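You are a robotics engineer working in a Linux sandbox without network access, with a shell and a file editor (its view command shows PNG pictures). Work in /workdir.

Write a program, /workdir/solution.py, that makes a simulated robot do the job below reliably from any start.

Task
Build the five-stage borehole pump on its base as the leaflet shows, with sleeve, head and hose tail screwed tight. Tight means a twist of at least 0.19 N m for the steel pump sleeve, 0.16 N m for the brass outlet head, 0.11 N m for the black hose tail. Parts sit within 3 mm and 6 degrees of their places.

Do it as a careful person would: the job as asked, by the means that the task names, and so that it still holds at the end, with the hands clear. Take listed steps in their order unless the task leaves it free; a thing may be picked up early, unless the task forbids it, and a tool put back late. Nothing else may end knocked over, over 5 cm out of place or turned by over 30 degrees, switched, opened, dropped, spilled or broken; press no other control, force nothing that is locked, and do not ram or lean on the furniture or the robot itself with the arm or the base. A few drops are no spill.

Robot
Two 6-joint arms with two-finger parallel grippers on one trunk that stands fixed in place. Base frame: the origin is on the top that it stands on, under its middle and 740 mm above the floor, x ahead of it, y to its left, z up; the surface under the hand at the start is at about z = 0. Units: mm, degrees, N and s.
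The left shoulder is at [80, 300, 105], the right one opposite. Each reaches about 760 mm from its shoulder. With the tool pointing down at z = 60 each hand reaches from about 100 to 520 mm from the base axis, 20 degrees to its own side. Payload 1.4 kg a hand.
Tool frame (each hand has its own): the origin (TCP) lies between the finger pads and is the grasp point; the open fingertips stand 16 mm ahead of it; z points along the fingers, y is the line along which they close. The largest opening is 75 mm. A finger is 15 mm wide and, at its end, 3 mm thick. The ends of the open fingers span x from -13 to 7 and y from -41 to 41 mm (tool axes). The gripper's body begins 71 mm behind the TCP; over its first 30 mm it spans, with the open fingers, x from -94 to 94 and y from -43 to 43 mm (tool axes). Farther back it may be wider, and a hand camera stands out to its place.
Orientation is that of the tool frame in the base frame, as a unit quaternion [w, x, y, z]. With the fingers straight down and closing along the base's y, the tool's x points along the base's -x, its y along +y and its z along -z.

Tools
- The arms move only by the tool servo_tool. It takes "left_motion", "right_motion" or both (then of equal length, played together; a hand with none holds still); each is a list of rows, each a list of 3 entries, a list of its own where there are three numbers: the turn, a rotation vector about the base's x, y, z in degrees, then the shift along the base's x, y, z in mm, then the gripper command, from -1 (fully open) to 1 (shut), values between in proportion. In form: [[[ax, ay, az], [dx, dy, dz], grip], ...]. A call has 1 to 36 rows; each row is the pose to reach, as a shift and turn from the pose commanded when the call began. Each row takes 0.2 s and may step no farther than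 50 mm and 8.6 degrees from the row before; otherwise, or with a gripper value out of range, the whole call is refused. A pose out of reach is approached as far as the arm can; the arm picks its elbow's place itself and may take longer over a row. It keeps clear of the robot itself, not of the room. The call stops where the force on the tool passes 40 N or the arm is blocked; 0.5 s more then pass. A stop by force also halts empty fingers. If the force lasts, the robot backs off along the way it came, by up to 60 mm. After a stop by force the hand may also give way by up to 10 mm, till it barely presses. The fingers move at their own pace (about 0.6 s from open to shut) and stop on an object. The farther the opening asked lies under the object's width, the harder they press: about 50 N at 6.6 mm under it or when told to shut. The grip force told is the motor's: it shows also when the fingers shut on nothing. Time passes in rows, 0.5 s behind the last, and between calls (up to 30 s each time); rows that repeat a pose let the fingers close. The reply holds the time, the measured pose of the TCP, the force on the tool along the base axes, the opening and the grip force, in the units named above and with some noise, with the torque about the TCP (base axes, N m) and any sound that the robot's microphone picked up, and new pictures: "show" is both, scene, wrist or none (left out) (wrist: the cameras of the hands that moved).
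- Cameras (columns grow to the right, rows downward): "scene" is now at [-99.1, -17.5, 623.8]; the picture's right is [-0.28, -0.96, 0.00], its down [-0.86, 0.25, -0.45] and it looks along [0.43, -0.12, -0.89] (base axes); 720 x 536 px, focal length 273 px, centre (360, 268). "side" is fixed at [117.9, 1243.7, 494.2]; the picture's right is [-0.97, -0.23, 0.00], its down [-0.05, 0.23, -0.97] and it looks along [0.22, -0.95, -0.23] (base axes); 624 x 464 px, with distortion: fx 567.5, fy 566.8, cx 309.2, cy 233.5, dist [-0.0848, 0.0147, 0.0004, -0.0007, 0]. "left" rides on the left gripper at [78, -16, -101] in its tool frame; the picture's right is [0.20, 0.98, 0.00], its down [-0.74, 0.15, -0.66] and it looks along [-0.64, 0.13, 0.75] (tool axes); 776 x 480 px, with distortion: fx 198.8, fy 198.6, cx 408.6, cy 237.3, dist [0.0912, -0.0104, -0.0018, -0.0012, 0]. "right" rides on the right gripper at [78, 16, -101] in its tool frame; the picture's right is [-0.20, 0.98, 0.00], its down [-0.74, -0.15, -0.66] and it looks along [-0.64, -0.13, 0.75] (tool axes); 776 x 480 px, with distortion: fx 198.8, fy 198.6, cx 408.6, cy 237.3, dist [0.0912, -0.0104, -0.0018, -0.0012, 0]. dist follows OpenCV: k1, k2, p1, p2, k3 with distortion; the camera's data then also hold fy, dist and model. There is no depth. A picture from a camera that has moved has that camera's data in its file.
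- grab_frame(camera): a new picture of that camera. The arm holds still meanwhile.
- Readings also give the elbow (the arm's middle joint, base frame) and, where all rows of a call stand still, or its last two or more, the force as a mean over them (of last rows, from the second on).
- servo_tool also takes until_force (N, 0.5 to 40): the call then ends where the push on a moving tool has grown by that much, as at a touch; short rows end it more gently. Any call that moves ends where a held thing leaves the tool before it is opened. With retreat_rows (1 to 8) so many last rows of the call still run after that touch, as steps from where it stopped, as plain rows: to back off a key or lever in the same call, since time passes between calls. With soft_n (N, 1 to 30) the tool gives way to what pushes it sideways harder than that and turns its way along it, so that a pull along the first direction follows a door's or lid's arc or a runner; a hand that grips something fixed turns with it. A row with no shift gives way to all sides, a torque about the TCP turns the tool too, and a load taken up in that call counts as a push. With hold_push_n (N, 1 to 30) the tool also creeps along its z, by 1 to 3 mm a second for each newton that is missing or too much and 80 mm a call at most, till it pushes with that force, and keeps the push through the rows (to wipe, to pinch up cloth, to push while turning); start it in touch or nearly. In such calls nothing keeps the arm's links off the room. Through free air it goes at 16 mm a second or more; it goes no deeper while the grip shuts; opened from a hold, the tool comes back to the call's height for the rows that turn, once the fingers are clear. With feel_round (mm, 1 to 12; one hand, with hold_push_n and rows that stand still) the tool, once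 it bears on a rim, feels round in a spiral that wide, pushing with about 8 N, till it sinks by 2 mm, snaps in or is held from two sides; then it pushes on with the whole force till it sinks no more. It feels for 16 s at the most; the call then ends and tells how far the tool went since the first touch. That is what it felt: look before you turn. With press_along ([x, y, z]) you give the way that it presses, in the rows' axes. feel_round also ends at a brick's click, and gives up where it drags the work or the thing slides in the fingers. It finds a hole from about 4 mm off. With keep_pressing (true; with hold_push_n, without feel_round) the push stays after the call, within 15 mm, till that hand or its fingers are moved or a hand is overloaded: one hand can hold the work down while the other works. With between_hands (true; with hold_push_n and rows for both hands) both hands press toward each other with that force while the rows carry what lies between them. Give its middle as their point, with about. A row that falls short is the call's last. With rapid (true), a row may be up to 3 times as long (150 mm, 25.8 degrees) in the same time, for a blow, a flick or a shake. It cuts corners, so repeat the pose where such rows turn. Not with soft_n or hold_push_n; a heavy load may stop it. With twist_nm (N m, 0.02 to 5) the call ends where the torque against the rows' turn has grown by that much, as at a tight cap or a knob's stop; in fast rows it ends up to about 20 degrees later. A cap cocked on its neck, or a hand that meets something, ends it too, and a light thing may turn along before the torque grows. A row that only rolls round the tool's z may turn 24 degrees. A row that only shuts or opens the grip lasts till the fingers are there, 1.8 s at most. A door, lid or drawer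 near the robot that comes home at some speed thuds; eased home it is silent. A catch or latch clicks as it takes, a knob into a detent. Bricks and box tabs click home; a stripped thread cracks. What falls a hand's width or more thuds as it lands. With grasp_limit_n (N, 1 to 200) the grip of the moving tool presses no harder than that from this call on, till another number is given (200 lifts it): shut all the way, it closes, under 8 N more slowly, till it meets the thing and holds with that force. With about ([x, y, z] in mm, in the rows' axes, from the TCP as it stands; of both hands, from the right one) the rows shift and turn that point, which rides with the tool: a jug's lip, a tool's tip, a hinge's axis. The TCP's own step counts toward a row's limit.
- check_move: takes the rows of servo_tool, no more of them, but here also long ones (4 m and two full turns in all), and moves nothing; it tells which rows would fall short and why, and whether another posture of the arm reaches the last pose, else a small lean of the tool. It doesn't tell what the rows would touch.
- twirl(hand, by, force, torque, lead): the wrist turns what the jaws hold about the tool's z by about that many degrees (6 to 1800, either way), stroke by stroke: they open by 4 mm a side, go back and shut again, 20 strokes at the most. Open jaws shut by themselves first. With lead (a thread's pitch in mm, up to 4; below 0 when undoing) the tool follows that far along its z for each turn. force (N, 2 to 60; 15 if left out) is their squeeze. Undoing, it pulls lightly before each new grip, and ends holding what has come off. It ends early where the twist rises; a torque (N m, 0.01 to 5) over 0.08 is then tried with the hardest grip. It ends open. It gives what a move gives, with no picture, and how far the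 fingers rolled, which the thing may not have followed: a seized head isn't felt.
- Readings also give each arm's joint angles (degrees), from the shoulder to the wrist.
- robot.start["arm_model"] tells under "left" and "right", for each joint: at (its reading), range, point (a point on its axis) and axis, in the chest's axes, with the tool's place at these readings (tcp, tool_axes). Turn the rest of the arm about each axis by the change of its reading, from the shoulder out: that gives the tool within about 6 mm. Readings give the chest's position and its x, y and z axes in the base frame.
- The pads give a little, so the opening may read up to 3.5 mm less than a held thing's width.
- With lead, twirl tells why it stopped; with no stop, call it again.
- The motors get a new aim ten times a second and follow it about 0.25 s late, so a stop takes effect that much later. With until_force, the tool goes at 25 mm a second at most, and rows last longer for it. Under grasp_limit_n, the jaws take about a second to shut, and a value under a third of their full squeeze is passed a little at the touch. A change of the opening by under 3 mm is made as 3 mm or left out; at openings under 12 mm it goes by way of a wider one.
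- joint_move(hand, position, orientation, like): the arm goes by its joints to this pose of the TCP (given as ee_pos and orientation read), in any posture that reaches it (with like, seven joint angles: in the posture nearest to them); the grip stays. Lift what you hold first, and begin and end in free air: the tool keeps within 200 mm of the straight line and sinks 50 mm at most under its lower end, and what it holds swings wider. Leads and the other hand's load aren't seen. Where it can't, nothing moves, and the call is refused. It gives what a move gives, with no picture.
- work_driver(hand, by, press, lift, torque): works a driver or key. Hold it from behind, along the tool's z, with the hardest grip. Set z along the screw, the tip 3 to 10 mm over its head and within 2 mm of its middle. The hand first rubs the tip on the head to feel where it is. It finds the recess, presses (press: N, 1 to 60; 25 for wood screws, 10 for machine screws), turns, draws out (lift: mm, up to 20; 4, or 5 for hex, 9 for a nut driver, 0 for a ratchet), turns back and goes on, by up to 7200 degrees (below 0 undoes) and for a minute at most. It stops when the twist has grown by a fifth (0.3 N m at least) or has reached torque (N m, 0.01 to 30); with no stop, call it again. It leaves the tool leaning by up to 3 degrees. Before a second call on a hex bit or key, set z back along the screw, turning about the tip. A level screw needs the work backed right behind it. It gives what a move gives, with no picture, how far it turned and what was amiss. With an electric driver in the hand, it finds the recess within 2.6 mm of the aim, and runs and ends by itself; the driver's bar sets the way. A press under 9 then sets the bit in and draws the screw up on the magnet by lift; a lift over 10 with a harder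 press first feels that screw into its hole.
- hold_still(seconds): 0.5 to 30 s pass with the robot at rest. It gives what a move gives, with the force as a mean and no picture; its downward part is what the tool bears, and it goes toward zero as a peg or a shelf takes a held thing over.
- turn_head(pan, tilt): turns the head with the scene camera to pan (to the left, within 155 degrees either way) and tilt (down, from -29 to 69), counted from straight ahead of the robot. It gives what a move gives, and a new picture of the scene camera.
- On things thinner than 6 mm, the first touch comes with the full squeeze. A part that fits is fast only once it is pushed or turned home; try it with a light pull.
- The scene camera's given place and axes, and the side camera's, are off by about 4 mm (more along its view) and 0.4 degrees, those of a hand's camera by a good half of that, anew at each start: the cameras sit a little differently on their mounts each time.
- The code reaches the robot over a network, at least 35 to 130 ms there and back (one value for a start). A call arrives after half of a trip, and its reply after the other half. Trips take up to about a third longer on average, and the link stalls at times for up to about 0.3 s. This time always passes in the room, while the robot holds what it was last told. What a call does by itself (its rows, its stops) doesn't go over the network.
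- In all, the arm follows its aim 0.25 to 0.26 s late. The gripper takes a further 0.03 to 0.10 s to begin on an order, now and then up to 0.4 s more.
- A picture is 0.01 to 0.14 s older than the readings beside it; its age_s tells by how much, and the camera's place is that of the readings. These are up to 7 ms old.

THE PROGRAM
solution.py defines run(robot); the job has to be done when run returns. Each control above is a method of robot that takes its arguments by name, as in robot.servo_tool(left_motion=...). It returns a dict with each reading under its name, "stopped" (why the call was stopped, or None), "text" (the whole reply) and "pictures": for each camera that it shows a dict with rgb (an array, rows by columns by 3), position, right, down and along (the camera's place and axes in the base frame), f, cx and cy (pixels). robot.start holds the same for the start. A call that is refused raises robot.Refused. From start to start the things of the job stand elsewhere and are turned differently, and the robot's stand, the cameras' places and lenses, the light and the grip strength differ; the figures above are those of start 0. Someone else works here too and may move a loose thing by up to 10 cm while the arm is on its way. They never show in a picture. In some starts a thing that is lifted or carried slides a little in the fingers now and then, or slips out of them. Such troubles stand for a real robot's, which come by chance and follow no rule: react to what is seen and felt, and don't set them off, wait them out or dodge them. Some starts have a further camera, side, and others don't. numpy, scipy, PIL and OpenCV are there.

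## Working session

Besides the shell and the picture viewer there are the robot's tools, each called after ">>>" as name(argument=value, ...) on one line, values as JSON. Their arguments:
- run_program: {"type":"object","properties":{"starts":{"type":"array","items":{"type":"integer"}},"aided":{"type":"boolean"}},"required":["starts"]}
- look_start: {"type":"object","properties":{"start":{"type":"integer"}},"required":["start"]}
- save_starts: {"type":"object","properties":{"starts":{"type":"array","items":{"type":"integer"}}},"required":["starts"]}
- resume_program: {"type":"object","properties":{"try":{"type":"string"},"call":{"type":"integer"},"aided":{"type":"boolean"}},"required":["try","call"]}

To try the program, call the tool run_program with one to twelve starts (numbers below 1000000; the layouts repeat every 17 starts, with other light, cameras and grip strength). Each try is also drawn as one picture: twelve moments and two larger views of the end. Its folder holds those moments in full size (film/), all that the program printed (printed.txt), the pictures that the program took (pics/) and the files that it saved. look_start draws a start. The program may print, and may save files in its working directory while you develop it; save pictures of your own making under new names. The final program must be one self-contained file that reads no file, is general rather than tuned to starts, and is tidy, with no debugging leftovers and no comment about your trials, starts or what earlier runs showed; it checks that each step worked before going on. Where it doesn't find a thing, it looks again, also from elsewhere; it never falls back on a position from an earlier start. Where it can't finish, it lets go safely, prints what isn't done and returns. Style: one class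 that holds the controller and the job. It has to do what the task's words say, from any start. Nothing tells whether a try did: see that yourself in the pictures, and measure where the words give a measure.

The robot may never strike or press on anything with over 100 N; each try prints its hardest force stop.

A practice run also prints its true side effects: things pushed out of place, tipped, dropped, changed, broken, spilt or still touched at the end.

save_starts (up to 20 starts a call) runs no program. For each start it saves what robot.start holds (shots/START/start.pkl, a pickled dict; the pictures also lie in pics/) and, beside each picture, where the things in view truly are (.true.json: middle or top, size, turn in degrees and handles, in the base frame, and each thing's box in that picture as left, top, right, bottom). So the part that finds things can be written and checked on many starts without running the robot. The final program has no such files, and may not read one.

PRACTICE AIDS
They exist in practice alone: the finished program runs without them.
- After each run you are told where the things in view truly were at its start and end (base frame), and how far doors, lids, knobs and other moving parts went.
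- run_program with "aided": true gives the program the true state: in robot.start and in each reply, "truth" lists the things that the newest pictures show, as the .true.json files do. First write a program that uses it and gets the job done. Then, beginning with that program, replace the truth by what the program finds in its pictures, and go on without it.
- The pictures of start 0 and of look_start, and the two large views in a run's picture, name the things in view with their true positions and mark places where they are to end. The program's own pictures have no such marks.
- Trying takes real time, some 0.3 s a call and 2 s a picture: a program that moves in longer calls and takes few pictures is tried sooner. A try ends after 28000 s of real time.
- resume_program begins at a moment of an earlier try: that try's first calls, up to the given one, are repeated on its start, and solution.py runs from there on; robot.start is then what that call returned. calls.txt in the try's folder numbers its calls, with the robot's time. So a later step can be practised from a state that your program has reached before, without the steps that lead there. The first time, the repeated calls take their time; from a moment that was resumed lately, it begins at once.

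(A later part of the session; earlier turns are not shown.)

```bash
cd /workdir; sed -n 340,680p dev/src/d_job.py
```

```text
    def claim(self, part):
        """A find's claim to its place. The sleeve's is stronger, as its sheen can look like other parts."""
        return self.belief(part) - 0.9 + (part.kind == "sleeve")

    def map_of(self, found):
        """Those of the finds that are likely, are needed and don't stand in the place of a better one."""
        wanted, parts, taken = [kind for kind, _ in self.remaining()], [], [TRUNK] + self.furniture
        for part in sorted(found, key=self.claim, reverse=True):
            likely = part.kind in wanted and self.belief(part) > (0.7 if part.kind in self.dropped else 0.9)
            if likely and clearance(spot_of(part)[None], np.array(taken)) > 0.5 * radius(part.kind):
                wanted.remove(part.kind)
                parts.append(part)
                taken += footprint(part)
        return parts

    def survey(self, arm=None):
        """Brings the map of loose parts up to date from a new picture; what that doesn't show stays as it was."""
        view = self.look(arm)
        for kind, z in self.built:
            paint_part(view.hidden, view, kind, self.base @ pose(UP * z), 1)
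        paint(view.hidden, view, apply(self.base, box([-57, 57], [-57, 57], [0, 8])))
        paint(view.hidden, view, box([-60, 50], [-50, 50], [0, 50]))
        rows, columns = view.hidden.shape
        ground = on_level(view, np.mgrid[:rows:4, :columns:4].transpose(1, 2, 0)[..., ::-1], 10)
        near = np.min([norm(ground[..., :2] - other.points[0][:2], axis=2) for other in self.arms], 0) < 720
        near &= (ground[..., 0] > 20) & (abs(ground[..., 1] - self.base[1, 3]) < 600)
        near &= norm(ground - view.frame[:3, 3], axis=2) < 2 * view.frame[2, 3]
        region = cv2.resize(near.astype(np.uint8), None, fx=4, fy=4)[:rows, :columns]
        wood = bare_wood(view)
        if arm:
            for x, y, size, top in self.furniture:
                paint(region, view, box([x - size, x + size], [y - size, y + size], [0, top]), value=0)
        else:
            region *= 1 - self.backdrop
            bare = sample(wood.astype(np.float32), project(view, BENCH)) > 0.3
            self.bare = 10 * cv2.distanceTransform(np.pad(bare, 1).astype(np.uint8), cv2.DIST_L2, 5)[1:-1, 1:-1]
        clutter = np.where(view.hidden, 0.3, ~wood).astype(np.float32)
        found = [part for kind in sorted({kind for kind, _ in self.remaining()})
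                 for part in spot_parts(view, kind, region, clutter, kind == "sleeve" or kind in self.dropped)]
        for part in found:  # from afar a small part's lies look alike, so it is upright till known to be otherwise
            if part.kind != "sleeve":
                known = (old.frame for old in self.loose(part.kind) if fallen(old) and apart(old, part) < 16)
                part.frame = next(known, resting(part.kind, spot_of(part)))
        view.hidden |= 1 - region
        found += [part for part in self.parts if part.score == CLOSE_LOOK
                  or visible(view, project(view, rims(part.kind, part.frame))).mean() < 0.85]
        small = [part for part in found if part.kind != "sleeve"]
        maps = [self.map_of(small + [part]) for part in found if part.kind == "sleeve"] + [self.map_of(small)]
        self.parts = max(maps, key=lambda parts: sum(map(self.claim, parts)))

    def search(self, kind):
        """Looks for a part from the head and then, till one shows, from the hands."""
        self.park()
        self.survey()
        behind = self.base[:3, 3] + 150 * unit(self.base[:3, 3] + [100, 0, 0])
        for spot in [*self.last_seen, behind, *box([450, 250], [0, 250, -250, 480, -480], [0])]:
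            for arm in self.nearest_first(spot)[:1 + (spot is behind)]:
                swings = () if self.loose(kind) else (0, 30, -30, 55, -55)
                if any(self.peer(arm, spot, 140, 200, 12, swing) for swing in swings):
                    self.survey(arm)
                    self.park(arm)

    def locate(self, arm, part, slack):
        """The part as the hand's camera sees it, or None. One that may have fallen is tried in all its lies."""
        view, kind = self.look(arm), part.kind
        tipped = 3 if kind in self.dropped and kind != "sleeve" else 0.5

        def seen(frame):
            askew = slack / 2 if abs(frame[2, 2]) < 0.9 else 0.01
            turns = UP * np.array([-8, -4, 0, 4, 8] if askew > 2.5 else [0])[:, None]
            return find_part(view, kind, frame, [slack, slack, 2, tipped, tipped, askew], turns)

        found = [seen(part.frame)]
        if slack > 5 and not self.at_pump(part.frame) and (kind in self.dropped or found[0].score < 0.5):
            trials = [resting(kind, middle(kind, part.frame), *lie) for lie in lies(kind)]
            trials.sort(key=lambda frame: -match_map(view, lone(kind), frame, 36).max())
            found += [seen(frame) for k, frame in enumerate(trials) if k < 3 or abs(frame[2, 2]) > 0.99]
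        best = max(found, key=lambda result: result.score + 0.03 * (result is found[0]))
        return best if best.score + 0.3 * min(likeness(view, kind, best.frame), 0.8) > 0.6 else None

    def note(self, part):
        """Maps a part that a hand has seen from near by, as lying on the bench or on the base's plate."""
        on_plate = abs(apply(inv(self.base), spot_of(part))[:2]).max() < 60
        frame = pose(UP * (8 * on_plate - rims(part.kind, part.frame)[..., 2].min())) @ part.frame
        self.parts.append(SimpleNamespace(kind=part.kind, frame=frame, score=CLOSE_LOOK))

    def study(self, part):
        """Has a hand look at a part from near by and maps it anew. False if it doesn't show there."""
        spot = spot_of(part)
        for arm in self.nearest_first(spot):
            if any(self.peer(arm, spot, back, 100, 30, swing) for back, swing in product((50, 110), SWINGS[:5])):
                if seen := self.locate(arm, part, 10):
                    self.forget(part)
                    self.note(seen)
                    return True
        return False

    # ------------------------------------------------------------ picking up and setting down

    def grasps(self, part, choices):
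        """Ways to take the part, each with its cost. choices: (arm, the pads' height, pitch, cost)."""
        kind, posts = part.kind, self.posts(without=part)
        width = 2 * radius(kind) if fallen(part) else GRIPS[kind][1]
        opening = min(width + 20, FULL_OPENING)
        least = 65 if kind in self.dropped and not fallen(part) else 40
        if self.at_pump(part.frame):
            least = max(least, self.top() + 15 - part.frame[2, 3])
        ends = [np.eye(4), end_for_end(kind)][:1 + (kind == "sleeve")]
        if kind == "sleeve" and self.top_end is not None:
            ends = [end for end in ends if (part.frame @ end)[:3, 2] @ self.top_end > -0.3]
        ways = []
        for arm, pads, pitch, cost in choices:
            hand, obstacles = hand_points(arm, opening), self.obstacles(arm, part)
            for end, spin in product(ends, range(0, 360, 10)):
                grip = end @ spun(spin) @ hold(pads, pitch)
                tool = part.frame @ grip
                points = apply(tool, hand)
                if abs(tool[2, 1]) > 0.6 or not off_bench(points, hand) or clearance(points, posts) < 2:
                    continue
                low = joints_for(arm, tool)
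                rise = max(least, rims(kind, part.frame)[..., 2].max() - apply(tool, PAD)[2] + 32)
                high = None if low is None else joints_for(arm, pose(UP * rise) @ tool, low)
                if high is None:
                    continue
                room = min(self.room(arm, joints, obstacles, opening) for joints in (low, high))
                strain = max(abs(low[3]) - 70, 0) + abs(low[4] - 90) / 6 + abs(low[5]) / 10 + max(50 - high[2], 0) / 3
                strain += norm(tool[:2, 3] - arm.points[0][:2]) / 40 + 60 * abs(tool[2, 1]) + 3 * max(16 - room, 0)
                strain += 15 * sum(abs(high - joints).max() < 8 for joints in self.failures)
                if room > 2:
                    ways.append(SimpleNamespace(arm=arm, part=part, grip=grip, end=end, width=width, opening=opening,
                                                high=high, rise=rise, cost=cost + strain, stuck=False))
        return ways

    def easiest(self, ways):
        """The easiest grasp, with a liking for parts that the pump will be in the way of as it grows."""
        def cost(way):
            beyond = way.part.frame[:2, 3] - self.base[:2, 3]
            return way.cost - 40 * (beyond[0] > 20 and norm(beyond) < 210)

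        return min(ways, key=cost, default=None)

    def fitters(self, kind, seat):
        """The holds with which this part can be fitted, each with a cost."""
        low, (pads, _, pitches) = seat + 45 * (kind == "sleeve"), GRIPS[kind]
        poses = [(self.top() + 22, 0), (low, 0)]
        if kind == "impeller":
            poses += list(product((low, self.top()), (-32, 32)))
        choices = []
        for arm, (rank, pitch) in product(self.arms, enumerate(pitches)):
            tools = (self.over_base(arm, *where) @ hold(pads, pitch) for where in poses)
            if all(joints_for(arm, tool) is not None for tool in tools):
                choices.append((arm, pads, pitch, 6 * rank + norm(self.base[:2, 3] - arm.points[0][:2]) / 40))
        return choices

    def movers(self, part, cost=35):
        """The holds with which this part can at least be moved, or be stood up if it has fallen over."""
        pads, _, pitches = GRIPS[part.kind]
        if fallen(part):
            waist = min(WAISTS[part.kind], height(part.kind) - 10.5 * (tilt_of(part.frame) > 160))
            holds = [(waist, side * pitch, pitch) for side in (1, -1) for pitch in range(40, 181, 6)]
        elif part.kind == "sleeve":
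            holds = [(pads, pitch, cost) for pitch in pitches] + [(*end, cost + 25) for end in SLEEVE_ENDS]
        else:
            holds = [(pads, pitch, cost) for pitch in (52, 45, 35, 25, 15, 5)]
        return [(arm, *way) for arm in self.arms for way in holds]

    def settle(self, arm, grasp):
        """Brings the open hand the last few millimetres to where it is to grip."""
        for _ in range(4):
            self.glide(arm, grasp, pace=4, touching=True)
            miss = offset(tool_at(arm), grasp)
            if norm(miss[:2]) < 2.5 and abs(miss[2]) < 1.5:
                break

    def hover(self, way):
        """Brings the open hand over the part, by sight. False if the part isn't there or needs another grasp."""
        arm, part = way.arm, way.part
        for slack in (10, 4, 4):
            seen = self.locate(arm, part, slack)
            if seen is None:
                self.misses.append((part.kind, spot_of(part)))
                return False
            alike = seen.frame[:3, 2] @ part.frame[:3, 2] > 0.9
            tipping = np.cross(part.frame[:3, 2], seen.frame[:3, 2])
            part.frame = pose(seen.frame[:3, 3], rot(np.degrees(tipping)) @ part.frame[:3, :3])
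            grasp = part.frame @ way.grip
            above = pose(UP * way.rise) @ grasp
            if not alike or any(joints_for(arm, tool, arm.joints, 1.5) is None for tool in (grasp, above)):
                self.note(seen)
                return False
            if norm(offset(above, tool_at(arm))[:2]) < 5:
                break
            self.glide(arm, above)
        return True

    def pick(self, way):
        """Takes the part and lifts it. False, with the hand empty and above the part, if that fails."""
        arm, part = way.arm, way.part
        arm.grip = jaws(FULL_OPENING)
        self.failures.append(way.high)
        ready = self.travel(arm, way.high) and self.hover(way)
        self.forget(part)
        self.last_seen = [spot_of(part)]
        if not ready:
            return False
        grasp = part.frame @ way.grip
        arm.grip = jaws(way.opening)
        self.glide(arm, pose(UP * 18) @ grasp, pose(UP * 8) @ grasp)
        self.settle(arm, grasp)
        self.set_jaws(arm, 0)
        if abs(arm.opening - way.width + 1.5) < 4:
            frame = squared(inv(tool_at(arm)) @ part.frame @ way.end)
            arm.held = SimpleNamespace(kind=part.kind, width=min(arm.opening, way.width - 1), frame=frame)
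            self.glide(arm, pose(UP * 15) @ grasp, pace=6, touching=True)
            self.glide(arm, pose(UP * way.rise) @ grasp, touching=self.at_pump(part.frame))
            if tool_at(arm)[2, 3] > grasp[2, 3] + way.rise / 2:
                self.failures.pop()
                return True
            way.stuck = True
        self.misses.append((part.kind, spot_of(part)))
        arm.held = None
        self.set_jaws(arm, FULL_OPENING)
        self.glide(arm, pose(UP * way.rise) @ grasp)
        return False

    def clear_spots(self, holder, takers):
        """Places on the bench with room for the held part, well apart, those handiest for the arms first."""
        kind, spots, posts = holder.held.kind, BENCH.reshape(-1, 3), self.posts()
        gaps = np.minimum((norm(spots[:, None, :2] - posts[:, :2], axis=2) - posts[:, 2]).min(1), self.bare.ravel() + 8)
        gaps -= max(radius(kind), height(kind) / 2)
        reach = np.min([norm(spots - arm.points[0], axis=1) for arm in takers], 0)
        stretch = np.maximum(norm(spots - holder.points[0], axis=1) - 480, 0)
        order, chosen = np.argsort(abs(reach - 370) / 6 + stretch / 3 - np.minimum(gaps, 60)), []
        for spot in spots[order[gaps[order] > 12]]:
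            if all(norm(spot - other) > 35 for other in chosen):
                chosen.append(spot)
                yield spot

    def releases(self, arm, takers):
        """Poses in which the hand can leave its part on the bench, upright ones first, each with how it will lie."""
        kind, obstacles, hand = arm.held.kind, self.obstacles(arm), hand_points(arm, FULL_OPENING)
        sides = [(sign * (tilt + more), sign * tilt)
                 for tilt in TILTS[kind] for more in (0, 5, -5, 10, -10, 20, -20) for sign in (1, -1)]
        tipping = 0 if kind == "sleeve" else bearing((height(kind) / 2, radius(kind)))
        flops = [(sign * tilt, 0) for tilt in np.arange(10, tipping - 1, 10) for sign in (1, -1)]
        for tilt, rest in [(0, 0)] + flops + sides:
            if not off_bench(apply(resting(kind, (0, 0), tilt) @ inv(arm.held.frame), hand), hand):
                continue
            for spot in islice(self.clear_spots(arm, takers), 120):
                for swing in SWINGS[::-1] if rest else SWINGS:
                    toward = bearing(spot - arm.points[0]) + swing
                    frame = resting(kind, spot, tilt, toward)
                    tool = frame @ inv(arm.held.frame)
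                    if abs(apply(tool, hand)[:, 1] - self.base[1, 3]).max() > WORKPLACE + 40:
                        continue
                    low = joints_for(arm, tool, margin=6)
                    if low is None or self.room(arm, low, obstacles, FULL_OPENING) < 12:
                        continue
                    high = joints_for(arm, pose(UP * 50) @ tool, low, margin=6)
                    if high is not None:
                        yield frame, high, SimpleNamespace(kind=kind, frame=resting(kind, spot, rest, toward), score=2)
                        if not rest:
                            break

    def set_down(self, arm, fitters=()):
        """Puts the held part on a clear place of the bench, from where it is easy to go on with it."""
        kind, options, arm.local = arm.held.kind, [], np.zeros(3)
        known = kind == "sleeve" and self.top_end is not None
        for frame, high, part in islice(self.releases(arm, [fitter[0] for fitter in fitters] or [arm]), 30):
            if known:
                self.top_end = part.frame[:3, 2]
            ways = self.grasps(part, fitters if fitters and not fallen(part) else self.movers(part))
            cost = min((way.cost for way in ways), default=200) + 150 * fallen(part)
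            options.append((cost + len(options), frame, high, part))
            if min(option[0] for option in options) < (245 if fallen(part) else 35 if fitters else 60) + len(options):
                break
        if not options:
            raise RuntimeError("there is no room to set a part down")
        _, frame, high, part = min(options, key=lambda option: option[0])
        if known:
            self.top_end = part.frame[:3, 2]
        if not self.travel(arm, high):
            raise RuntimeError("the arm was stopped on its way")
        self.check_hold(arm, self.look(arm), 2.5)
        tool = frame @ inv(arm.held.frame)
        if not self.glide(arm, pose(UP * 12) @ tool) and tool_at(arm)[2, 3] > tool[2, 3] + 25:
            self.bare[norm(BENCH - spot_of(part), axis=2) < 100] = 0
            raise RuntimeError("the hand doesn't get down to the bench")
        self.glide(arm, pose(UP * -5) @ tool, pace=4, touching=True)
        self.let_go(arm)
        self.glide(arm, pose(UP * 50) @ tool)
        self.parts.append(part)
        self.in_doubt = False

    def make_room(self, part):
        """A grasp of a loose part that keeps the hand from this one, or None. The bench round it is kept free."""
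        others, self.parts = [other for other in self.parts if other is not part], [part]
        ways = self.grasps(part, self.movers(part))
        self.parts += others
        self.bare[norm(BENCH - part.frame[:3, 3], axis=2) < 170] = 0
        for way in sorted(ways, key=lambda way: way.cost)[:12]:
            hand = apply(part.frame @ way.grip, hand_points(way.arm, way.opening))
            for other in (other for other in others if clearance(hand, np.array(footprint(other))) < 3):
                if moves := self.grasps(other, self.movers(other)):
                    return self.easiest(moves)
        return None

    def fetch(self, kind, seat):
        """Gets a part into a hand that can fit it, by way of a better place or lie on the bench if need be."""
        fitters = self.fitters(kind, seat)
        for attempt in range(10):
            self.search(kind)
            wanted = self.loose(kind)
            if not wanted:
                self.in_doubt = True
                raise RuntimeError("it is nowhere to be seen")
            direct = [way for part in wanted if not fallen(part) for way in self.grasps(part, fitters)]
            way = self.easiest(direct)
            if way is None or way.cost > 55:
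                relays = [way for part in wanted for way in self.grasps(part, self.movers(part, 50 + 10 * attempt))]
                way = self.easiest(direct + relays)
            if way is None and wanted[0].score < CLOSE_LOOK and self.study(wanted[0]):
                continue
            way = way or self.make_room(wanted[0])
            if way is None:
                self.forget(wanted[0])
                self.misses.append((kind, spot_of(wanted[0])))
            elif self.pick(way):
                if any(way is other for other in direct):
                    return way.arm
                self.set_down(way.arm, fitters if way.part.kind == kind else ())
        raise RuntimeError("it can't be picked up")
```

```bash
cd /workdir; cat dev/src/a_geometry.py; cat dev/trail.py
```

```text
"""Builds the five-stage borehole pump with two arms, by model-based vision and gentle pushes."""
from contextlib import suppress
from functools import lru_cache
from itertools import islice, product
from types import SimpleNamespace

import cv2
import numpy as np
from scipy.optimize import least_squares
from scipy.spatial import cKDTree
from scipy.spatial.transform import Rotation

# ---------------------------------------------------------------- frames (mm, degrees)

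UP = np.array([0.0, 0.0, 1.0])
inv = np.linalg.inv
norm = np.linalg.norm


def unit(vector):
    return vector / np.maximum(norm(vector, axis=-1, keepdims=True), 1e-9)


def rot(degrees):
    return cv2.Rodrigues(np.radians(np.asarray(degrees, float)))[0]


def rotvec(matrix):
    return np.degrees(Rotation.from_matrix(matrix[:3, :3]).as_rotvec())


def pose(place=(0, 0, 0), axes=np.eye(3)):
    frame = np.eye(4)
    frame[:3, :3], frame[:3, 3] = axes, place
    return frame


def spun(degrees):
    return pose(axes=rot(UP * degrees))


def apply(frame, points):
    return np.asarray(points) @ frame[:3, :3].T + frame[:3, 3]


def nudged(frame, step):
    return pose(frame[:3, 3] + step[:3], rot(step[3:]) @ frame[:3, :3])


def offset(frame, start):
    """The shift and turn that nudge start onto frame."""
    return np.r_[frame[:3, 3] - start[:3, 3], rotvec(frame[:3, :3] @ start[:3, :3].T)]


def bearing(vector):
    return np.degrees(np.arctan2(vector[1], vector[0]))


def heading(degrees):
    return rot(UP * degrees)[:, 0]


def leaning(pitch):
    """Tool axes with the fingers down, tipped toward x by pitch."""
    return rot([0, -pitch, 0]) @ np.diag([-1.0, 1, -1])


def box(xs, ys, zs):
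    return np.array([(x, y, z) for x in xs for y in ys for z in zs], float)


# ---------------------------------------------------------------- the parts

# Sections of the turned parts: radius, height, and whether that corner shows as an edge
# (1: always, 0: where it forms the silhouette, -1: never).
PROFILES = {
    "base": ((0, 7.6, 0), (40, 7.6, 0), (40, 21.5, 0), (32, 21.6, 1), (32, 30.9, 1), (26, 30.9, 0),
             (26, 57.7, 0), (26.6, 57.7, 1), (26.6, 68.5, 0), (26.5, 70.4, 1), (0, 70.4, 0)),
    "shaft": ((0, 0, 0), (5.6, 0, 0), (5.6, 92.6, 0), (3.95, 94.6, 0), (3.95, 106.9, 1), (0, 106.9, 0)),
    "strainer": ((28.4, 0, 0), (30, 0, 1), (30, 30, 1), (28.2, 30, 1)),
    "impeller": ((5.8, 0, 0), (20, 0.8, 0), (21, 0.8, 1), (21, 8.6, 1), (10.7, 8.6, 1), (10.7, 4, 0), (8.5, 4, 0),
                 (8.5, 17.7, 1), (6.1, 18.8, 0), (5.4, 18.8, 0)),
    "diffuser": ((24.7, 0, 0), (27, 0, 1), (27, 17.5, 1), (25.4, 19, 0), (23.4, 19, 0), (23.4, 17, 0),
                 (11.5, 17, 0), (11.5, 19, 0), (9, 19, 1), (9, 12.7, 0), (24.5, 12.7, 0)),
    "spider": ((22.3, 0, -1), (27, 0, 1), (27, 10.7, 0), (26, 11.9, 0), (22, 11.9, 1)),
    "sleeve": ((28, 0, 1), (30, 0, 1), (30, 127, 1), (28, 127, 1)),
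    "head": ((8, 0, 0), (25.9, 0, 0), (27.2, 1.3, 0), (27.2, 9.4, 0), (30, 9.4, 1), (30, 18.9, 1), (21.1, 27, 1),
             (16.7, 27, 0), (16.7, 37, 0), (15.7, 38, 0), (14.3, 38, 1), (14.3, 27, 0), (8, 27, 0)),
    "valve": ((0, 0, 0), (12, 0, 0), (12.9, 3.7, 1), (12.8, 5.7, 0), (5.9, 5.7, 0), (5.9, 24.6, 0), (4.6, 26, 0),
              (0, 26, 0)),
    "tail": ((17, 0, 0), (21.1, 0, 1), (21.1, 11.8, 0), (19.9, 11.8, 0), (19.9, 14.6, 0), (10.5, 18.3, 0),
             (10.5, 22, 0), (12.1, 22, 0), (10.9, 30, 0), (12, 30, -1), (10.9, 38, 0), (12, 38, -1), (10.1, 46, 0),
             (7.8, 46, 0), (7.8, 14, 0), (17, 11, 0)),
}

# Brightness, redness and yellowness against the bench's wood: lowest, highest, share of the outline.
COLOURS = {
    "strainer": ((-1.0, -0.15, -0.18), (0.4, -0.03, -0.05), 0.55),
    "impeller": ((-2, 0.27, 0.3), (1, 0.8, 2.2), 0.8),
    "diffuser": ((-0.8, -0.25, -0.29), (0.25, -0.13, -0.17), 0.75),
    "diffuser, close up": ((-1.3, -0.25, -0.29), (0.25, -0.06, -0.09), 0.75),
    "spider": ((0.2, -0.2, -0.2), (1, -0.07, -0.06), 0.45),
    "sleeve": ((-0.7, -0.19, -0.21), (0.9, -0.04, -0.05), 0.65),
    "head": ((-1.1, -0.1, 0.2), (0.8, 0.22, 1.2), 0.75),
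    "valve": ((-1.2, 0.55, -0.12), (0.3, 1.4, 0.25), 0.7),
    "tail": ((-1.8, -0.2, -0.25), (-0.55, -0.04, -0.08), 0.75),
    "wood": ((-0.6, -0.04, -0.04), (0.35, 0.04, 0.04), 1),
}

WEIGHTS = {"strainer": 0.5, "sleeve": 2.0, "head": 4.0}  # N

# The tilts, other than upright, at which a part can come to rest and look different.
TILTS = {"strainer": (90,), "impeller": (90, 144, 180), "diffuser": (90, 180), "spider": (90, 180), "sleeve": (90,),
         "head": (90, 126, 180), "valve": (108,), "tail": (90, 108, 180)}

SHAFT_FOOT = 70.4
SHAFT_TOP = 177.3
BARE_BASE = (("base", 0), ("shaft", SHAFT_FOOT))


def height(kind):
    return max(z for _, z, _ in PROFILES[kind])


def radius(kind):
    return max(r for r, _, _ in PROFILES[kind])


def middle(kind, frame):
    return apply(frame, UP * height(kind) / 2)


def tilt_of(frame):
    return np.degrees(np.arccos(np.clip(frame[2, 2], -1, 1)))


def rims(kind, frame):
    turn = np.linspace(0, 2 * np.pi, 24, endpoint=False)
    return apply(frame, [np.c_[r * np.cos(turn), r * np.sin(turn), 0 * turn + z] for r, z, _ in PROFILES[kind]])


def resting(kind, spot, tilt=0, toward=0):
    """The frame of a part that touches the bench with its middle over the spot and its top tipped toward a bearing."""
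    frame = pose(axes=rot(UP * toward) @ rot([0, tilt, 0])) @ pose(-UP * height(kind) / 2)
    return pose((*spot[:2], -rims(kind, frame)[..., 2].min())) @ frame


def lies(kind):
    """The tilts and bearings at which a part can lie; the sleeve looks the same from both ends."""
    bearings = range(0, 180, 10) if kind == "sleeve" else range(0, 360, 15)
    return [(0, 0)] + [(tilt, toward) for tilt in TILTS[kind] for toward in (bearings if tilt < 180 else [0])]


@lru_cache(None)
def section(kind):
    """The part's section as a mask of 0.1 mm cells, a little shrunk."""
    corners = np.array(PROFILES[kind])[:, :2]
    grid = np.zeros((int(height(kind) * 10) + 41, int(radius(kind) * 10) + 21), np.uint8)
    cv2.fillPoly(grid, [np.round(corners * 10 + [0, 20]).astype(np.int32)], 1)
    return cv2.erode(grid, np.ones((5, 5), np.uint8))


def covered(kind, points, eye):
    """Which of the points the part hides from the eye, all in the part's frame."""
    grid = section(kind)
    ray = unit(eye - points)
    half = np.array([grid.shape[1], grid.shape[1], grid.shape[0] / 2]) / 10
    slabs = (np.array([-half, half])[:, None] + UP * (half[2] - 2) - points) / np.where(abs(ray) < 1e-6, 1e-6, ray)
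    near = np.maximum(slabs.min(0).max(1), 0)
    far = np.minimum(slabs.max(0).min(1), norm(eye - points, axis=1))
    steps = (near[:, None] + (far - near)[:, None] * np.linspace(0, 1, 80) ** 1.3).astype(np.float32)
    x, y, z = (10 * points.T).astype(np.float32)[..., None] + steps * (10 * ray.T).astype(np.float32)[..., None]
    return cv2.remap(grid, np.sqrt(x * x + y * y), z + 20, cv2.INTER_NEAREST).any(1) & (far > near)


def strokes(corners, spacing):
    """Points along a polyline, each followed by its tangent."""
    corners, rows = np.array(corners, float), []
    for first, last in zip(corners, corners[1:]):
        count = max(1, int(norm(last - first) / spacing))
        share = (np.arange(count)[:, None] + 0.5) / count
        rows.append(np.c_[first + share * (last - first), unit(last - first) + 0 * share])
    return np.vstack(rows)


def circle(centre, size, spacing, start=0.0):
    turn = start + np.linspace(0, 2 * np.pi, max(8, int(2 * np.pi * size / spacing)), endpoint=False)
    out = np.c_[np.cos(turn), np.sin(turn), 0 * turn]
    return np.c_[centre + size * out, np.cross(UP, out)]


def outline(kind, eye, spacing):
    """Points and tangents of a part's rims and flanks, as seen from the eye."""
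    profile, rows = PROFILES[kind], []
    toward, away = np.arctan2(eye[1], eye[0]), max(np.hypot(eye[0], eye[1]), 1e-6)
    for (r, z, shows), (r2, z2, _) in zip(profile, profile[1:]):
        grazing = (r + (r2 - r) * (eye[2] - z) / (z2 - z)) / away if z2 - z > 2.5 and r > 0 else 2
        for side in (-1, 1) if abs(grazing) < 1 else ():
            out = heading(np.degrees(toward + side * np.arccos(grazing)))
            rows.append(strokes([out * r + UP * z, out * r2 + UP * z2], spacing))
    corners = np.array(profile)[:, :2]
    for (r, z, shows), before, after in zip(profile, np.roll(corners, 1, 0), np.roll(corners, -1, 0)):
        (dr, dz), (dr2, dz2) = (r, z) - before, after - (r, z)
        if shows > 0 or shows == 0 and r > 0 and dr * dz2 > dz * dr2:
            ring = circle(UP * z, r, spacing, toward)
            out, up = ring[:, :2] @ eye[:2] / r - r, eye[2] - z
            rows.append(ring if shows else ring[(out * dz - up * dr) * (out * dz2 - up * dr2) < 0])
    if kind == "base":
        rows += plate_outline(eye, spacing)
    return np.vstack(rows)


def plate_outline(eye, spacing):
    """The base's square plate with its label and four washers."""
    label = [(-52, 37.2, 7.5), (-44.5, 37.2, 7.5), (-44.5, -37.2, 7.5), (-52, -37.2, 7.5)]
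    rows = [strokes(label + label[:1], spacing)]
    square = np.array([(1, 1, 0), (-1, 1, 0), (-1, -1, 0), (1, -1, 0)])
    for first, last in zip(square, np.roll(square, -1, 0)):
        level = UP * (0 if (first + last) @ eye / 2 > 57.5 else 7.5)
        rows.append(strokes([first * 57.5 + level, last * 57.5 + level], spacing))
        centre = first * 48 + UP * 8
        washer = circle(centre, 7.05, spacing)
        rows.append(washer[(washer[:, :2] - centre[:2]) @ unit((eye - centre)[:2]) > -2])
    return rows


def shape(shown, hiding=()):
    """An edge model of parts on one axis, each given as (kind, height of its foot)."""
    return SimpleNamespace(shown=tuple(shown), hiding=tuple(shown) + tuple(hiding), fixed=None)


def lone(kind):
    return shape([(kind, 0)])


def edges(model, view, frame):
    """The model's visible edge points and their tangents, in its own frame."""
    if model.fixed is not None:
        return model.fixed
    eye = apply(inv(frame), view.frame[:3, 3])
    spacing = 2 * norm(eye) / view.focal[0]
    rows = np.vstack([outline(kind, eye - UP * z, spacing) + [0, 0, z, 0, 0, 0] for kind, z in model.shown])
    seen = np.ones(len(rows), bool)
    for kind, z in model.hiding:
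        seen &= ~covered(kind, rows[:, :3] - UP * z, eye - UP * z)
    return rows[seen]



# ======================= practice only =======================
import pickle,time,sys,traceback,copy,os,glob
np.set_printoptions(precision=1,suppress=True,linewidth=220)
KIND={'strainer ring':'strainer','orange stage impeller':'impeller','grey diffuser':'diffuser','white bearing spider':'spider','red check valve':'valve','steel pump sleeve':'sleeve','brass outlet head':'head','black hose tail':'tail'}
LOG=dict(views=[],finds=[],calls=[],marks=[],first=0)
_find=find
def find(view,model,prior,slack,turns=(np.zeros(3),),tries=4):
    r=_find(view,model,prior,slack,turns,tries)
    if hasattr(view,'no'):
        LOG['finds'].append(dict(view=view.no,frame=view.frame.copy(),hidden=cv2.imencode('.png',view.hidden)[1],model=model,prior=prior.copy(),slack=slack,turns=turns,tries=tries,res=copy.copy(r)))
    return r
class Spy:
    def __init__(s,robot): s.r=robot;s.start=robot.start;s.n=0;s.truth=None;s.clock=robot.start.get('clock',0);s.Refused=robot.Refused
    def __getattr__(s,name):
        def f(**k):
            o=getattr(s.r,name)(**k);s.n+=1;s.last=o;s.clock=o.get('clock',s.clock)
            if o.get('truth') is not None and o.get('pictures'): s.truth=o['truth']
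            LOG['calls'].append((name,k,{a:b for a,b in o.items() if a not in('pictures','text')}))
            if o.get('stopped'): print('   STOPPED',s.n,o['stopped'][:110])
            if o.get('heard'): print('   HEARD',s.n,o.get('heard'))
            return o
        return f
class Dev(PumpBuilder):
    def look(s,arm=None):
        v=super().look(arm);v.no=len(LOG['views']);v.cam=arm.name if arm else 'scene'
        LOG['views'].append(dict(png=cv2.imencode('.jpg',v.rgb.astype(np.uint8),[1,97,cv2.IMWRITE_JPEG_SAMPLING_FACTOR,cv2.IMWRITE_JPEG_SAMPLING_FACTOR_444])[1],cam=v.cam,call=s.robot.n,frame=v.frame.copy(),focal=v.focal,centre=v.centre,dist=v.dist,hidden=cv2.imencode('.png',v.hidden)[1],truth=s.robot.truth,built=list(s.built),base=s.base))
        return v
    def say(s,*a): print(f'[{s.robot.n} {s.robot.clock:.0f}s v{len(LOG["views"])-1} f{len(LOG["finds"])-1}]',*a,flush=True)
    def where(s,arm):
        p=s.part_at(arm) if arm.held else tool_at(arm);R=rot(-UP*s.facing(arm))
        return f"{arm.name[0]} {R@(p[:3,3]-s.base[:3,3])} tilt {np.degrees(R@p[:3,2])[:2] if arm.held else ''} F {R@arm.force} o {arm.opening}"
    def true(s,kind=None,near=30):
        T=[t for t in s.robot.truth or [] if norm(np.array(t['centre'][:2])-s.base[:2,3])<near and (kind is None or KIND.get(t['name'])==kind)]
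        return ' '.join(f"TRUE {KIND.get(t['name'],t['name'])[:4]} {t['centre'][:2]} {t['foot_top_z']} y{t['yaw']} t{t['tilt']}" for t in sorted(T,key=lambda t:t['foot_top_z'][1])[-1:])
    def truly(s,kind,spot):
        T=[t for t in s.robot.truth or [] if KIND.get(t['name'])==kind]
        t=min(T,key=lambda t:norm(np.array(t['centre'][:2])-spot[:2]),default=None)
        return t and f"TRUE {t['centre']} y{t['yaw']} t{t['tilt']}"
    def keep(s):
        pickle.dump(({k:v for k,v in s.__dict__.items() if k!='robot'},s.robot.n),open(f'state_{s.robot.n}_{s.robot.clock:.2f}.pkl','wb'))
    def dump(s): pickle.dump(LOG,open('log.pkl','wb'))
def run(robot):
    sys.stdout=open('out.txt','w',buffering=1)
    if 'arm_model' in robot.start and robot.start.get('clock',0)<1: d=Dev(Spy(robot))
    else:
        d=Dev.__new__(Dev);d.robot=Spy(robot);no=os.getcwd().split('start')[-1].split('_')[0]
        f=min(glob.glob(f'/workdir/runs/*_start{no}/state_*_*.pkl'),key=lambda f:abs(float(f[:-4].split('_')[-1])-robot.start['clock']))
        st,n=pickle.load(open(f,'rb'));d.spins=0;d.last_seen=[];d.fell=False;d.__dict__.update(st);d.robot.n=LOG['first']=n;print('resumed',f,robot.start['clock'])
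    t=time.time();c=time.process_time()
    try: experiment(d) if 'experiment' in globals() else d.build()
    except Exception: print(traceback.format_exc())
    finally: d.dump();print('sim',round(d.robot.clock),'real',round(time.time()-t),'cpu',round(time.process_time()-c))
def traced(name,after=None,before=None):
    f=getattr(PumpBuilder,name)
    def g(s,*a,**k):
        if before: before(s,*a,**k)
        r=f(s,*a,**k)
        if after: after(s,r,*a,**k)
        return r
    setattr(Dev,name,g)
def _advance(s):
    s.keep()
    s.say('=====',len(s.built)-2,s.unscrewed() and 'tighten' or s.remaining()[0][0],'DOUBT'*s.in_doubt,'REVERSED'*bool(s.reversed))
    try: PumpBuilder.advance(s)
    except RuntimeError as e: s.say('TROUBLE',e);s.dump();raise
Dev.advance=_advance
def _part(p): return f'{p.kind} {middle(p.kind,p.frame).round()} t{tilt_of(p.frame):.0f} b{bearing(p.frame[:3,2]):.0f} s{p.score:.2f}' if p else 'None'
traced('glide',lambda s,r,arm,*a,**k: (not r and s.say('GLIDE FAILED',sys._getframe(2).f_code.co_name), k.get('touching') and getattr(s,'verbose',0) and s.say('    glide',s.where(arm))))
traced('travel',lambda s,r,arm,*a: not r and s.say('TRAVEL FAILED',sys._getframe(2).f_code.co_name))
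traced('prepare',lambda s,r: s.say([(len(a.sights),a.offsets.round(1)) for a in s.arms],len(s.parts)))
traced('sight',lambda s,r,arm,*a: arm.held.kind in('head','tail') and s.say('   sight',s.where(arm),s.true(arm.held.kind)))
traced('pick',lambda s,r,way: r or s.say('PICK FAILED',way.arm.opening,'stuck'*way.stuck),lambda s,way: s.say(' pick',way.arm.name[0],f"h{np.degrees(np.arctan2(-way.grip[2,0]*way.end[2,2],-way.grip[2,2]*way.end[2,2])):.0f} c{way.cost:.0f}",_part(way.part)))
traced('locate',lambda s,r,arm,part,slack: (r is None or r.score<.5 or part.kind in s.dropped and slack>5) and s.say('  LOCATE',_part(r),s.truly(part.kind,middle(part.kind,part.frame))))
traced('set_down',lambda s,r,arm,*a: s.say(' SET DOWN',_part(s.parts[-1])))
traced('survey',lambda s,r,arm=None: arm and s.say(' HAND SURVEY',arm.name,len(s.parts)))
def _enter(s,arm,eyes,rim,rest): s.n0=s.robot.n
traced('enter',lambda s,r,arm,eyes,rim,depth: s.say(f'  enter {r} calls {s.robot.n-s.n0} rim {rim:.1f}',s.where(arm)),_enter)
traced('lower',lambda s,r,arm,seat,*a: r or s.say(f'  LOWER FAILED {seat:.1f}',s.where(arm)))
traced('draw_off',lambda s,r,arm: s.say('  draw_off',r,s.where(arm)))
traced('inspect',lambda s,r,kind,rest,eyes=(): s.say('  inspect' if eyes else '  INSPECT',r and offset(r.frame,s.base@pose(UP*rest))[:5],r and round(r.score,2),s.true(kind)))
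traced('stroke',lambda s,r,arm,grip,*a: s.say(f'   stroke {r[0]:.0f} tw {r[1]:.2f}',(tool_at(arm)@inv(grip))[:3,3]-s.base[:3,3]))
traced('take_hold',lambda s,r,arm,grip,level,swing,*a: swing<0 and s.say('   undo hold',(tool_at(arm)@inv(grip))[:3,3]-s.base[:3,3],arm.opening))
traced('screw',lambda s,r,kind: s.say('  screwed',kind,r[0].name,r[1]))
traced('unscrew',lambda s,r,kind: s.say('  unscrewed',s.where(r)))
traced('make_room',lambda s,r,part: s.say(' MAKE ROOM for',_part(part),'by',_part(r and r.part)))
traced('study',lambda s,r,part: s.say(' STUDY',_part(part),'->',r and _part(s.parts[-1])))
```

```bash
cd /workdir; grep -n "" runs/040_start401/out.txt | sed -n '/===== 13/,$p' | cut -c1-220 | head -170; ls runs/040_start401
```

```text
58:[463 1250s v181 f329] ===== 13 tighten  
59:[476 1292s v182 f330]    stroke 100 tw 0.00 [-1.  -1.7 63.5]
60:[483 1308s v182 f330]    stroke 100 tw 0.00 [-0.6 -3.3 65.9]
61:[490 1322s v182 f330]    stroke 100 tw 0.00 [-0.   0.7 62.9]
62:[497 1338s v182 f330]    stroke 100 tw 0.00 [ 0.1 -0.7 63.3]
63:[504 1352s v182 f330]    stroke 100 tw 0.00 [ 0.3 -0.8 62.7]
64:[511 1367s v182 f330]    stroke 100 tw 0.00 [-0.2 -1.1 63. ]
65:[520 1384s v182 f330]    stroke 100 tw 0.00 [-0.1  0.9 62. ]
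66:[529 1402s v182 f330]    stroke 100 tw 0.00 [-0.2  1.4 62.7]
67:[538 1418s v182 f330]    stroke 100 tw 0.00 [-0.1  0.6 61.5]
68:[550 1438s v182 f330]    stroke 100 tw 0.00 [ 0.1  0.6 60.5]
69:[564 1462s v182 f330]    stroke 78 tw 0.86 [-0.8 -0.6 58.6]
70:[570 1472s v182 f330]    stroke 6 tw 0.93 [ 3.   0.2 59.9]
71:[573 1478s v182 f330]   screwed sleeve left 3.0111111111111106
72:[573 1478s v182 f330] ===== 13 head  
73:[575 1482s v183 f330]  pick r h44 c29 head [ 557. -320.   19.] t0 b0 s1.52
74:[589 1511s v188 f337]    sight r [ -0.    4.2 192.6] tilt [ 1.  -0.1] F [ 2.2  1.3 -1.8] o 59.1 
75:[592 1513s v190 f341]    sight r [  0.3   1.8 189.8] tilt [ 0.2 -0.3] F [ 2.1  0.3 -2.1] o 59.1 
76:[595 1516s v192 f345]    sight r [  0.4   0.7 190.3] tilt [0.2 0.1] F [ 0.6  0.2 -4. ] o 59.1 
77:[598 1520s v194 f349]    sight r [  0.4   0.5 179.1] tilt [ 0.2 -0.1] F [ 2.4 -0.7 -1.4] o 59.1 
78:[598 1520s v194 f349]   enter True calls 9 rim 187.5 r [  0.4   0.5 179.1] tilt [ 0.2 -0.1] F [ 2.4 -0.7 -1.4] o 59.1
79:[602 1525s v196 f354]   inspect [-0.3  0.2 -4.7 -0.2  0.7] 3.0 
80:[608 1542s v198 f359]   INSPECT [-0.3  0.2 -1.2 -0.1  1.4] 3.0 
81:[608 1542s v198 f359] ===== 14 tighten  
82:[619 1568s v199 f360]    stroke 100 tw 0.00 [ -1.5  -1.7 183.3]
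83:[626 1583s v199 f360]    stroke 100 tw 0.00 [ -0.7  -0.8 183.1]
84:[633 1598s v199 f360]    stroke 100 tw 0.00 [ -0.4  -0.6 182.4]
85:[640 1612s v199 f360]    stroke 100 tw 0.00 [  0.5  -0.5 183.4]
86:[647 1627s v199 f360]    stroke 100 tw 0.00 [ -0.1  -1.3 183.7]
87:[654 1642s v199 f360]    stroke 100 tw 0.00 [ -0.2  -1.1 182.3]
88:[663 1659s v199 f360]    stroke 100 tw 0.00 [ -0.    0.7 181.7]
89:[674 1679s v199 f360]    stroke 100 tw 0.32 [  0.1   1.2 181.6]
90:[701 1720s v199 f360]    stroke 100 tw 0.29 [  0.6   0.  181.1]
91:[723 1753s v199 f360]    stroke 100 tw 0.12 [  0.3   0.1 182. ]
92:[732 1770s v199 f360]    stroke 100 tw 0.00 [  0.5  -0.6 181.6]
93:[742 1790s v199 f360]    stroke 100 tw 0.19 [ -0.   -0.8 180.7]
94:[769 1828s v199 f360]    stroke 100 tw 0.16 [  0.1  -0.8 181.1]
95:[793 1864s v199 f360]    stroke 100 tw 0.40 [  0.5  -1.5 180.5]
96:[816 1898s v199 f360]    stroke 100 tw 0.40 [  0.   -0.4 180.6]
97:[837 1929s v199 f360]    stroke 100 tw 0.00 [  0.4  -1.6 180.6]
98:[855 1958s v199 f360]    stroke 56 tw 0.51 [ -0.9   0.  179.3]
99:[892 2013s v199 f360]    stroke 100 tw 0.29 [ -0.3  -3.5 179.7]
100:[915 2047s v199 f360]    stroke 100 tw 0.35 [ -0.2  -0.8 180.6]
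101:[918 2052s v199 f360]   screwed head left None
102:[919 2052s v200 f363]   inspect [ 0.3  0.1 -1.3 -0.4  0.4] 3.0 
103:[920 2059s v200 f363]  pick l h44 c37 head [372.  81. 202.] t1 b50 s3.00
104:[922 2066s v201 f364]   LOCATE head [371.  82. 200.] t1 b65 s0.50 None
105:[933 2091s v202 f365]  SET DOWN head [400. 430.  19.] t0 b0 s2.00
106:[933 2091s v202 f365] TROUBLE its thread doesn't take
107:[936 2098s v202 f365] ===== 13 head  
108:[937 2098s v203 f365]  pick l h44 c19 head [401. 425.  19.] t0 b0 s1.58
109:[953 2126s v209 f373]    sight l [ -0.8  -0.3 197.3] tilt [0.4 0.2] F [ 1.   0.5 -2. ] o 59.1 
110:[956 2129s v211 f377]    sight l [ -0.   -0.5 191.6] tilt [0.2 0.3] F [ 1.7  0.1 -1.9] o 59.1 
111:[959 2132s v213 f381]    sight l [  0.1   1.2 185.9] tilt [-0.8 -0.1] F [ 0.8 -0.1 -2.4] o 59.1 
112:[959 2132s v213 f381]   enter True calls 6 rim 187.5 l [  0.1   1.2 185.9] tilt [-0.8 -0.1] F [ 0.8 -0.1 -2.4] o 59.1
113:[963 2137s v215 f387]   inspect [-0.1  0.4 -1.   0.4  0.6] 3.0 
114:[963 2137s v215 f387] ===== 14 tighten  
115:[976 2166s v216 f388]    stroke 100 tw 0.00 [ -1.7  -2.6 183.7]
116:[983 2181s v216 f388]    stroke 100 tw 0.00 [ -0.1  -2.3 185. ]
117:[990 2196s v216 f388]    stroke 100 tw 0.00 [ -0.4  -1.6 182.9]
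118:[997 2210s v216 f388]    stroke 100 tw 0.00 [ -0.2  -0.9 182.4]
119:[1004 2225s v216 f388]    stroke 100 tw 0.00 [ -0.   -0.9 182.5]
120:[1011 2240s v216 f388]    stroke 100 tw 0.00 [  0.   -1.5 182.5]
121:[1022 2261s v216 f388]    stroke 100 tw 0.12 [ -0.2  -0.2 182.3]
122:[1031 2278s v216 f388]    stroke 100 tw 0.00 [  0.3  -1.  183. ]
123:[1043 2299s v216 f388]    stroke 100 tw 0.49 [ -0.    0.3 181.4]
124:[1080 2356s v216 f388]    stroke 100 tw 0.31 [ -0.3   0.5 179.6]
125:[1086 2367s v216 f388]    stroke 6 tw 0.68 [  1.2   1.  180.3]
126:[1112 2402s v216 f388]    stroke 100 tw 0.33 [  0.1   1.  181. ]
127:[1118 2414s v216 f388]    stroke 6 tw 0.51 [  1.7   1.1 180.2]
128:[1140 2443s v216 f388]    stroke 100 tw 0.12 [ -0.1   0.7 181.5]
129:[1174 2495s v216 f388]    stroke 100 tw 0.46 [ -0.2   0.3 178.6]
130:[1180 2506s v216 f388]    stroke 6 tw 0.70 [  1.7   0.9 180. ]
131:[1183 2512s v216 f388]   screwed head left 3.66111111111111
132:[1183 2512s v216 f388] ===== 14 valve  
133:[1185 2516s v217 f388]  pick r h40 c41 valve [ 626. -146.   13.] t0 b0 s1.49
134:[1206 2554s v224 f399]   enter True calls 4 rim 218.0 r [  0.1   1.  206.6] tilt [-0.3 -0. ] F [ 1.8 -0.2  1.8] o 10.8
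135:[1211 2559s v226 f403]   inspect [-0.6 -0.1  0.1  0.3 -0.4] 3.0 
136:[1211 2559s v226 f403] ===== 15 tail  
137:[1214 2567s v227 f403]  pick r h44 c23 tail [ 438. -273.   23.] t0 b0 s1.55
138:[1228 2592s v232 f410]    sight r [ -1.6   3.1 239.2] tilt [ 0.3 -0. ] F [2.4 0.4 0.8] o 23.4 
139:[1232 2596s v234 f414]    sight r [ -0.3  -0.2 220.1] tilt [ 0.3 -0. ] F [1.9 0.8 1.4] o 23.4 
140:[1235 2600s v236 f418]    sight r [  0.4   0.3 211.8] tilt [-0.1 -0.1] F [1.4 0.5 1.7] o 23.4 
141:[1235 2600s v236 f418]   enter True calls 6 rim 218.0 r [  0.4   0.3 211.8] tilt [-0.1 -0.1] F [1.4 0.5 1.7] o 23.4
142:[1239 2606s v238 f422]   inspect [ 0.2 -0.1  1.  -0.1  0.2] 3.0 
143:[1239 2606s v238 f422] ===== 16 tighten  
144:[1250 2631s v239 f423]    stroke 100 tw 0.00 [ -0.7  -2.3 210.9]
145:[1257 2646s v239 f423]    stroke 100 tw 0.00 [  0.2  -3.4 210.3]
146:[1265 2662s v239 f423]    stroke 100 tw 0.00 [  0.2  -2.2 209.2]
147:[1272 2676s v239 f423]    stroke 100 tw 0.00 [ -0.   -2.4 209.2]
148:[1279 2692s v239 f423]    stroke 100 tw 0.00 [  0.4  -2.9 209.5]
149:[1286 2706s v239 f423]    stroke 100 tw 0.00 [ -0.1  -2.2 209.2]
150:[1295 2724s v239 f423]    stroke 100 tw 0.00 [  0.2  -2.8 209.4]
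151:[1304 2740s v239 f423]    stroke 100 tw 0.00 [  0.3  -2.8 208.2]
152:[1314 2759s v239 f423]    stroke 100 tw 0.00 [ -0.1  -4.5 208.6]
153:[1324 2777s v239 f423]    stroke 100 tw 0.00 [  0.4  -1.9 208.1]
154:[1333 2794s v239 f423]    stroke 100 tw 0.00 [ -0.2  -2.6 207.2]
155:[1342 2810s v239 f423]    stroke 100 tw 0.00 [  0.3  -0.6 206.6]
156:[1351 2827s v239 f423]    stroke 100 tw 0.00 [  0.3  -1.3 207.2]
157:[1360 2844s v239 f423]    stroke 100 tw 0.00 [  0.2  -2.  208.9]
158:[1372 2865s v239 f423]    stroke 100 tw 0.00 [  0.5  -1.3 210. ]
159:[1381 2882s v239 f423]    stroke 100 tw 0.00 [ -0.   -1.8 207.8]
160:[1391 2899s v239 f423]    stroke 100 tw 0.00 [ -0.1  -1.1 206.8]
161:[1400 2916s v239 f423]    stroke 100 tw 0.00 [  0.4  -1.6 207.1]
162:[1409 2933s v239 f423]    stroke 100 tw 0.00 [  0.1  -2.4 207.4]
163:[1411 2936s v239 f423] GLIDE FAILED back_off
164:[1412 2938s v239 f423]   screwed tail left None
165:[1413 2938s v240 f425]   inspect [-0.1  0.4 -3.5 -1.5 -0.6] 3.0 
166:[1414 2944s v240 f425]  pick l h44 c49 tail [371.  82. 230.] t2 b111 s3.00
167:[1429 2977s v243 f428]  SET DOWN tail [410. 400.  23.] t0 b0 s2.00
168:[1429 2977s v243 f428] TROUBLE its thread doesn't take
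169:[1432 2984s v243 f428] ===== 14 valve DOUBT 
170:[1436 2990s v245 f436]   INSPECT None None 
171:[1436 2990s v245 f436] ===== 14 valve  
172:[1441 3005s v247 f436]  HAND SURVEY left 1
173:[1444 3013s v248 f436]  HAND SURVEY left 1
174:[1447 3020s v249 f436]  HAND SURVEY left 1
175:[1450 3027s v250 f436]  HAND SURVEY right 1
176:[1453 3034s v251 f436]  HAND SURVEY left 1
177:[1456 3041s v252 f436]  HAND SURVEY right 1
178:[1459 3048s v253 f436]  HAND SURVEY left 1
179:[1462 3056s v254 f436]  HAND SURVEY left 1
180:[1465 3063s v255 f436]  HAND SURVEY right 1
181:[1466 3067s v255 f436] TROUBLE it is nowhere to be seen
182:[1468 3070s v255 f436] ===== 14 valve DOUBT 
183:[1472 3077s v257 f444]   INSPECT None None 
184:[1472 3077s v257 f444] ===== 14 valve  
185:[1477 3090s v259 f444]  HAND SURVEY left 1
186:[1480 3099s v260 f444]  HAND SURVEY left 1
187:[1483 3106s v261 f444]  HAND SURVEY left 1
188:[1486 3113s v262 f444]  HAND SURVEY right 1
189:[1489 3120s v263 f444]  HAND SURVEY left 1
190:[1492 3127s v264 f444]  HAND SURVEY right 1
191:[1495 3135s v265 f444]  HAND SURVEY left 1
192:[1498 3143s v266 f444]  HAND SURVEY left 1
193:[1501 3150s v267 f444]  HAND SURVEY right 1
194:[1502 3153s v267 f444] TROUBLE it is nowhere to be seen
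195:[1504 3156s v267 f444] ===== 14 valve DOUBT 
196:[1508 3163s v269 f452]   INSPECT None None 
197:[1508 3163s v269 f452] ===== 14 valve  
198:[1513 3177s v271 f452]  HAND SURVEY left 1
199:[1516 3185s v272 f452]  HAND SURVEY left 1
200:[1519 3193s v273 f452]  HAND SURVEY left 1
201:[1522 3200s v274 f452]  HAND SURVEY right 1
202:[1525 3207s v275 f452]  HAND SURVEY left 1
203:[1528 3213s v276 f452]  HAND SURVEY right 1
204:[1531 3221s v277 f452]  HAND SURVEY left 1
205:[1534 3229s v278 f452]  HAND SURVEY left 1
206:[1537 3235s v279 f452]  HAND SURVEY right 1
207:[1538 3239s v279 f452] TROUBLE it is nowhere to be seen
208:[1540 3242s v279 f452] ===== 14 valve DOUBT 
209:[1544 3248s v281 f460]   INSPECT None None 
210:[1544 3248s v281 f460] ===== 14 valve  
211:[1549 3263s v283 f460]  HAND SURVEY left 1
212:[1552 3271s v284 f460]  HAND SURVEY left 1
213:[1555 3279s v285 f460]  HAND SURVEY left 1
214:[1558 3285s v286 f460]  HAND SURVEY right 1
215:[1561 3292s v287 f460]  HAND SURVEY left 1
216:[1564 3298s v288 f460]  HAND SURVEY right 1
217:[1567 3306s v289 f460]  HAND SURVEY left 1
218:[1570 3314s v290 f460]  HAND SURVEY left 1
219:[1573 3320s v291 f460]  HAND SURVEY right 1
220:[1574 3324s v291 f460] TROUBLE it is nowhere to be seen
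221:[1576 3327s v291 f460] ===== 14 valve DOUBT 
222:[1580 3334s v293 f468]   INSPECT None None 
223:[1580 3334s v293 f468] ===== 14 valve  
224:[1585 3347s v295 f468]  HAND SURVEY left 1
225:[1588 3355s v296 f468]  HAND SURVEY left 1
226:[1591 3363s v297 f468]  HAND SURVEY left 1
227:[1594 3369s v298 f468]  HAND SURVEY right 1
calls.txt
film
film.png
log.pkl
out.txt
pics
printed.txt
solution.py
state_0_0.00.pkl
state_100_242.90.pkl
state_1183_2511.60.pkl
state_1211_2558.80.pkl
state_1239_2605.80.pkl
state_135_332.00.pkl
state_1432_2983.70.pkl
state_1436_2990.50.pkl
state_1468_3069.80.pkl
state_1472_3076.60.pkl
state_1504_3156.50.pkl
state_1508_3163.20.pkl
state_1540_3241.90.pkl
state_1544_3248.50.pkl
state_1576_3327.00.pkl
state_1580_3333.70.pkl
state_1612_3410.70.pkl
state_1616_3417.20.pkl
state_1648_3493.20.pkl
state_1652_3499.90.pkl
state_170_423.40.pkl
state_205_510.60.pkl
state_242_610.00.pkl
state_272_722.90.pkl
state_304_807.60.pkl
state_32_85.80.pkl
state_333_880.90.pkl
state_370_978.00.pkl
state_399_1053.70.pkl
state_426_1135.80.pkl
state_463_1250.10.pkl
state_573_1477.80.pkl
state_608_1541.50.pkl
state_64_141.20.pkl
state_936_2097.80.pkl
state_963_2137.20.pkl
```

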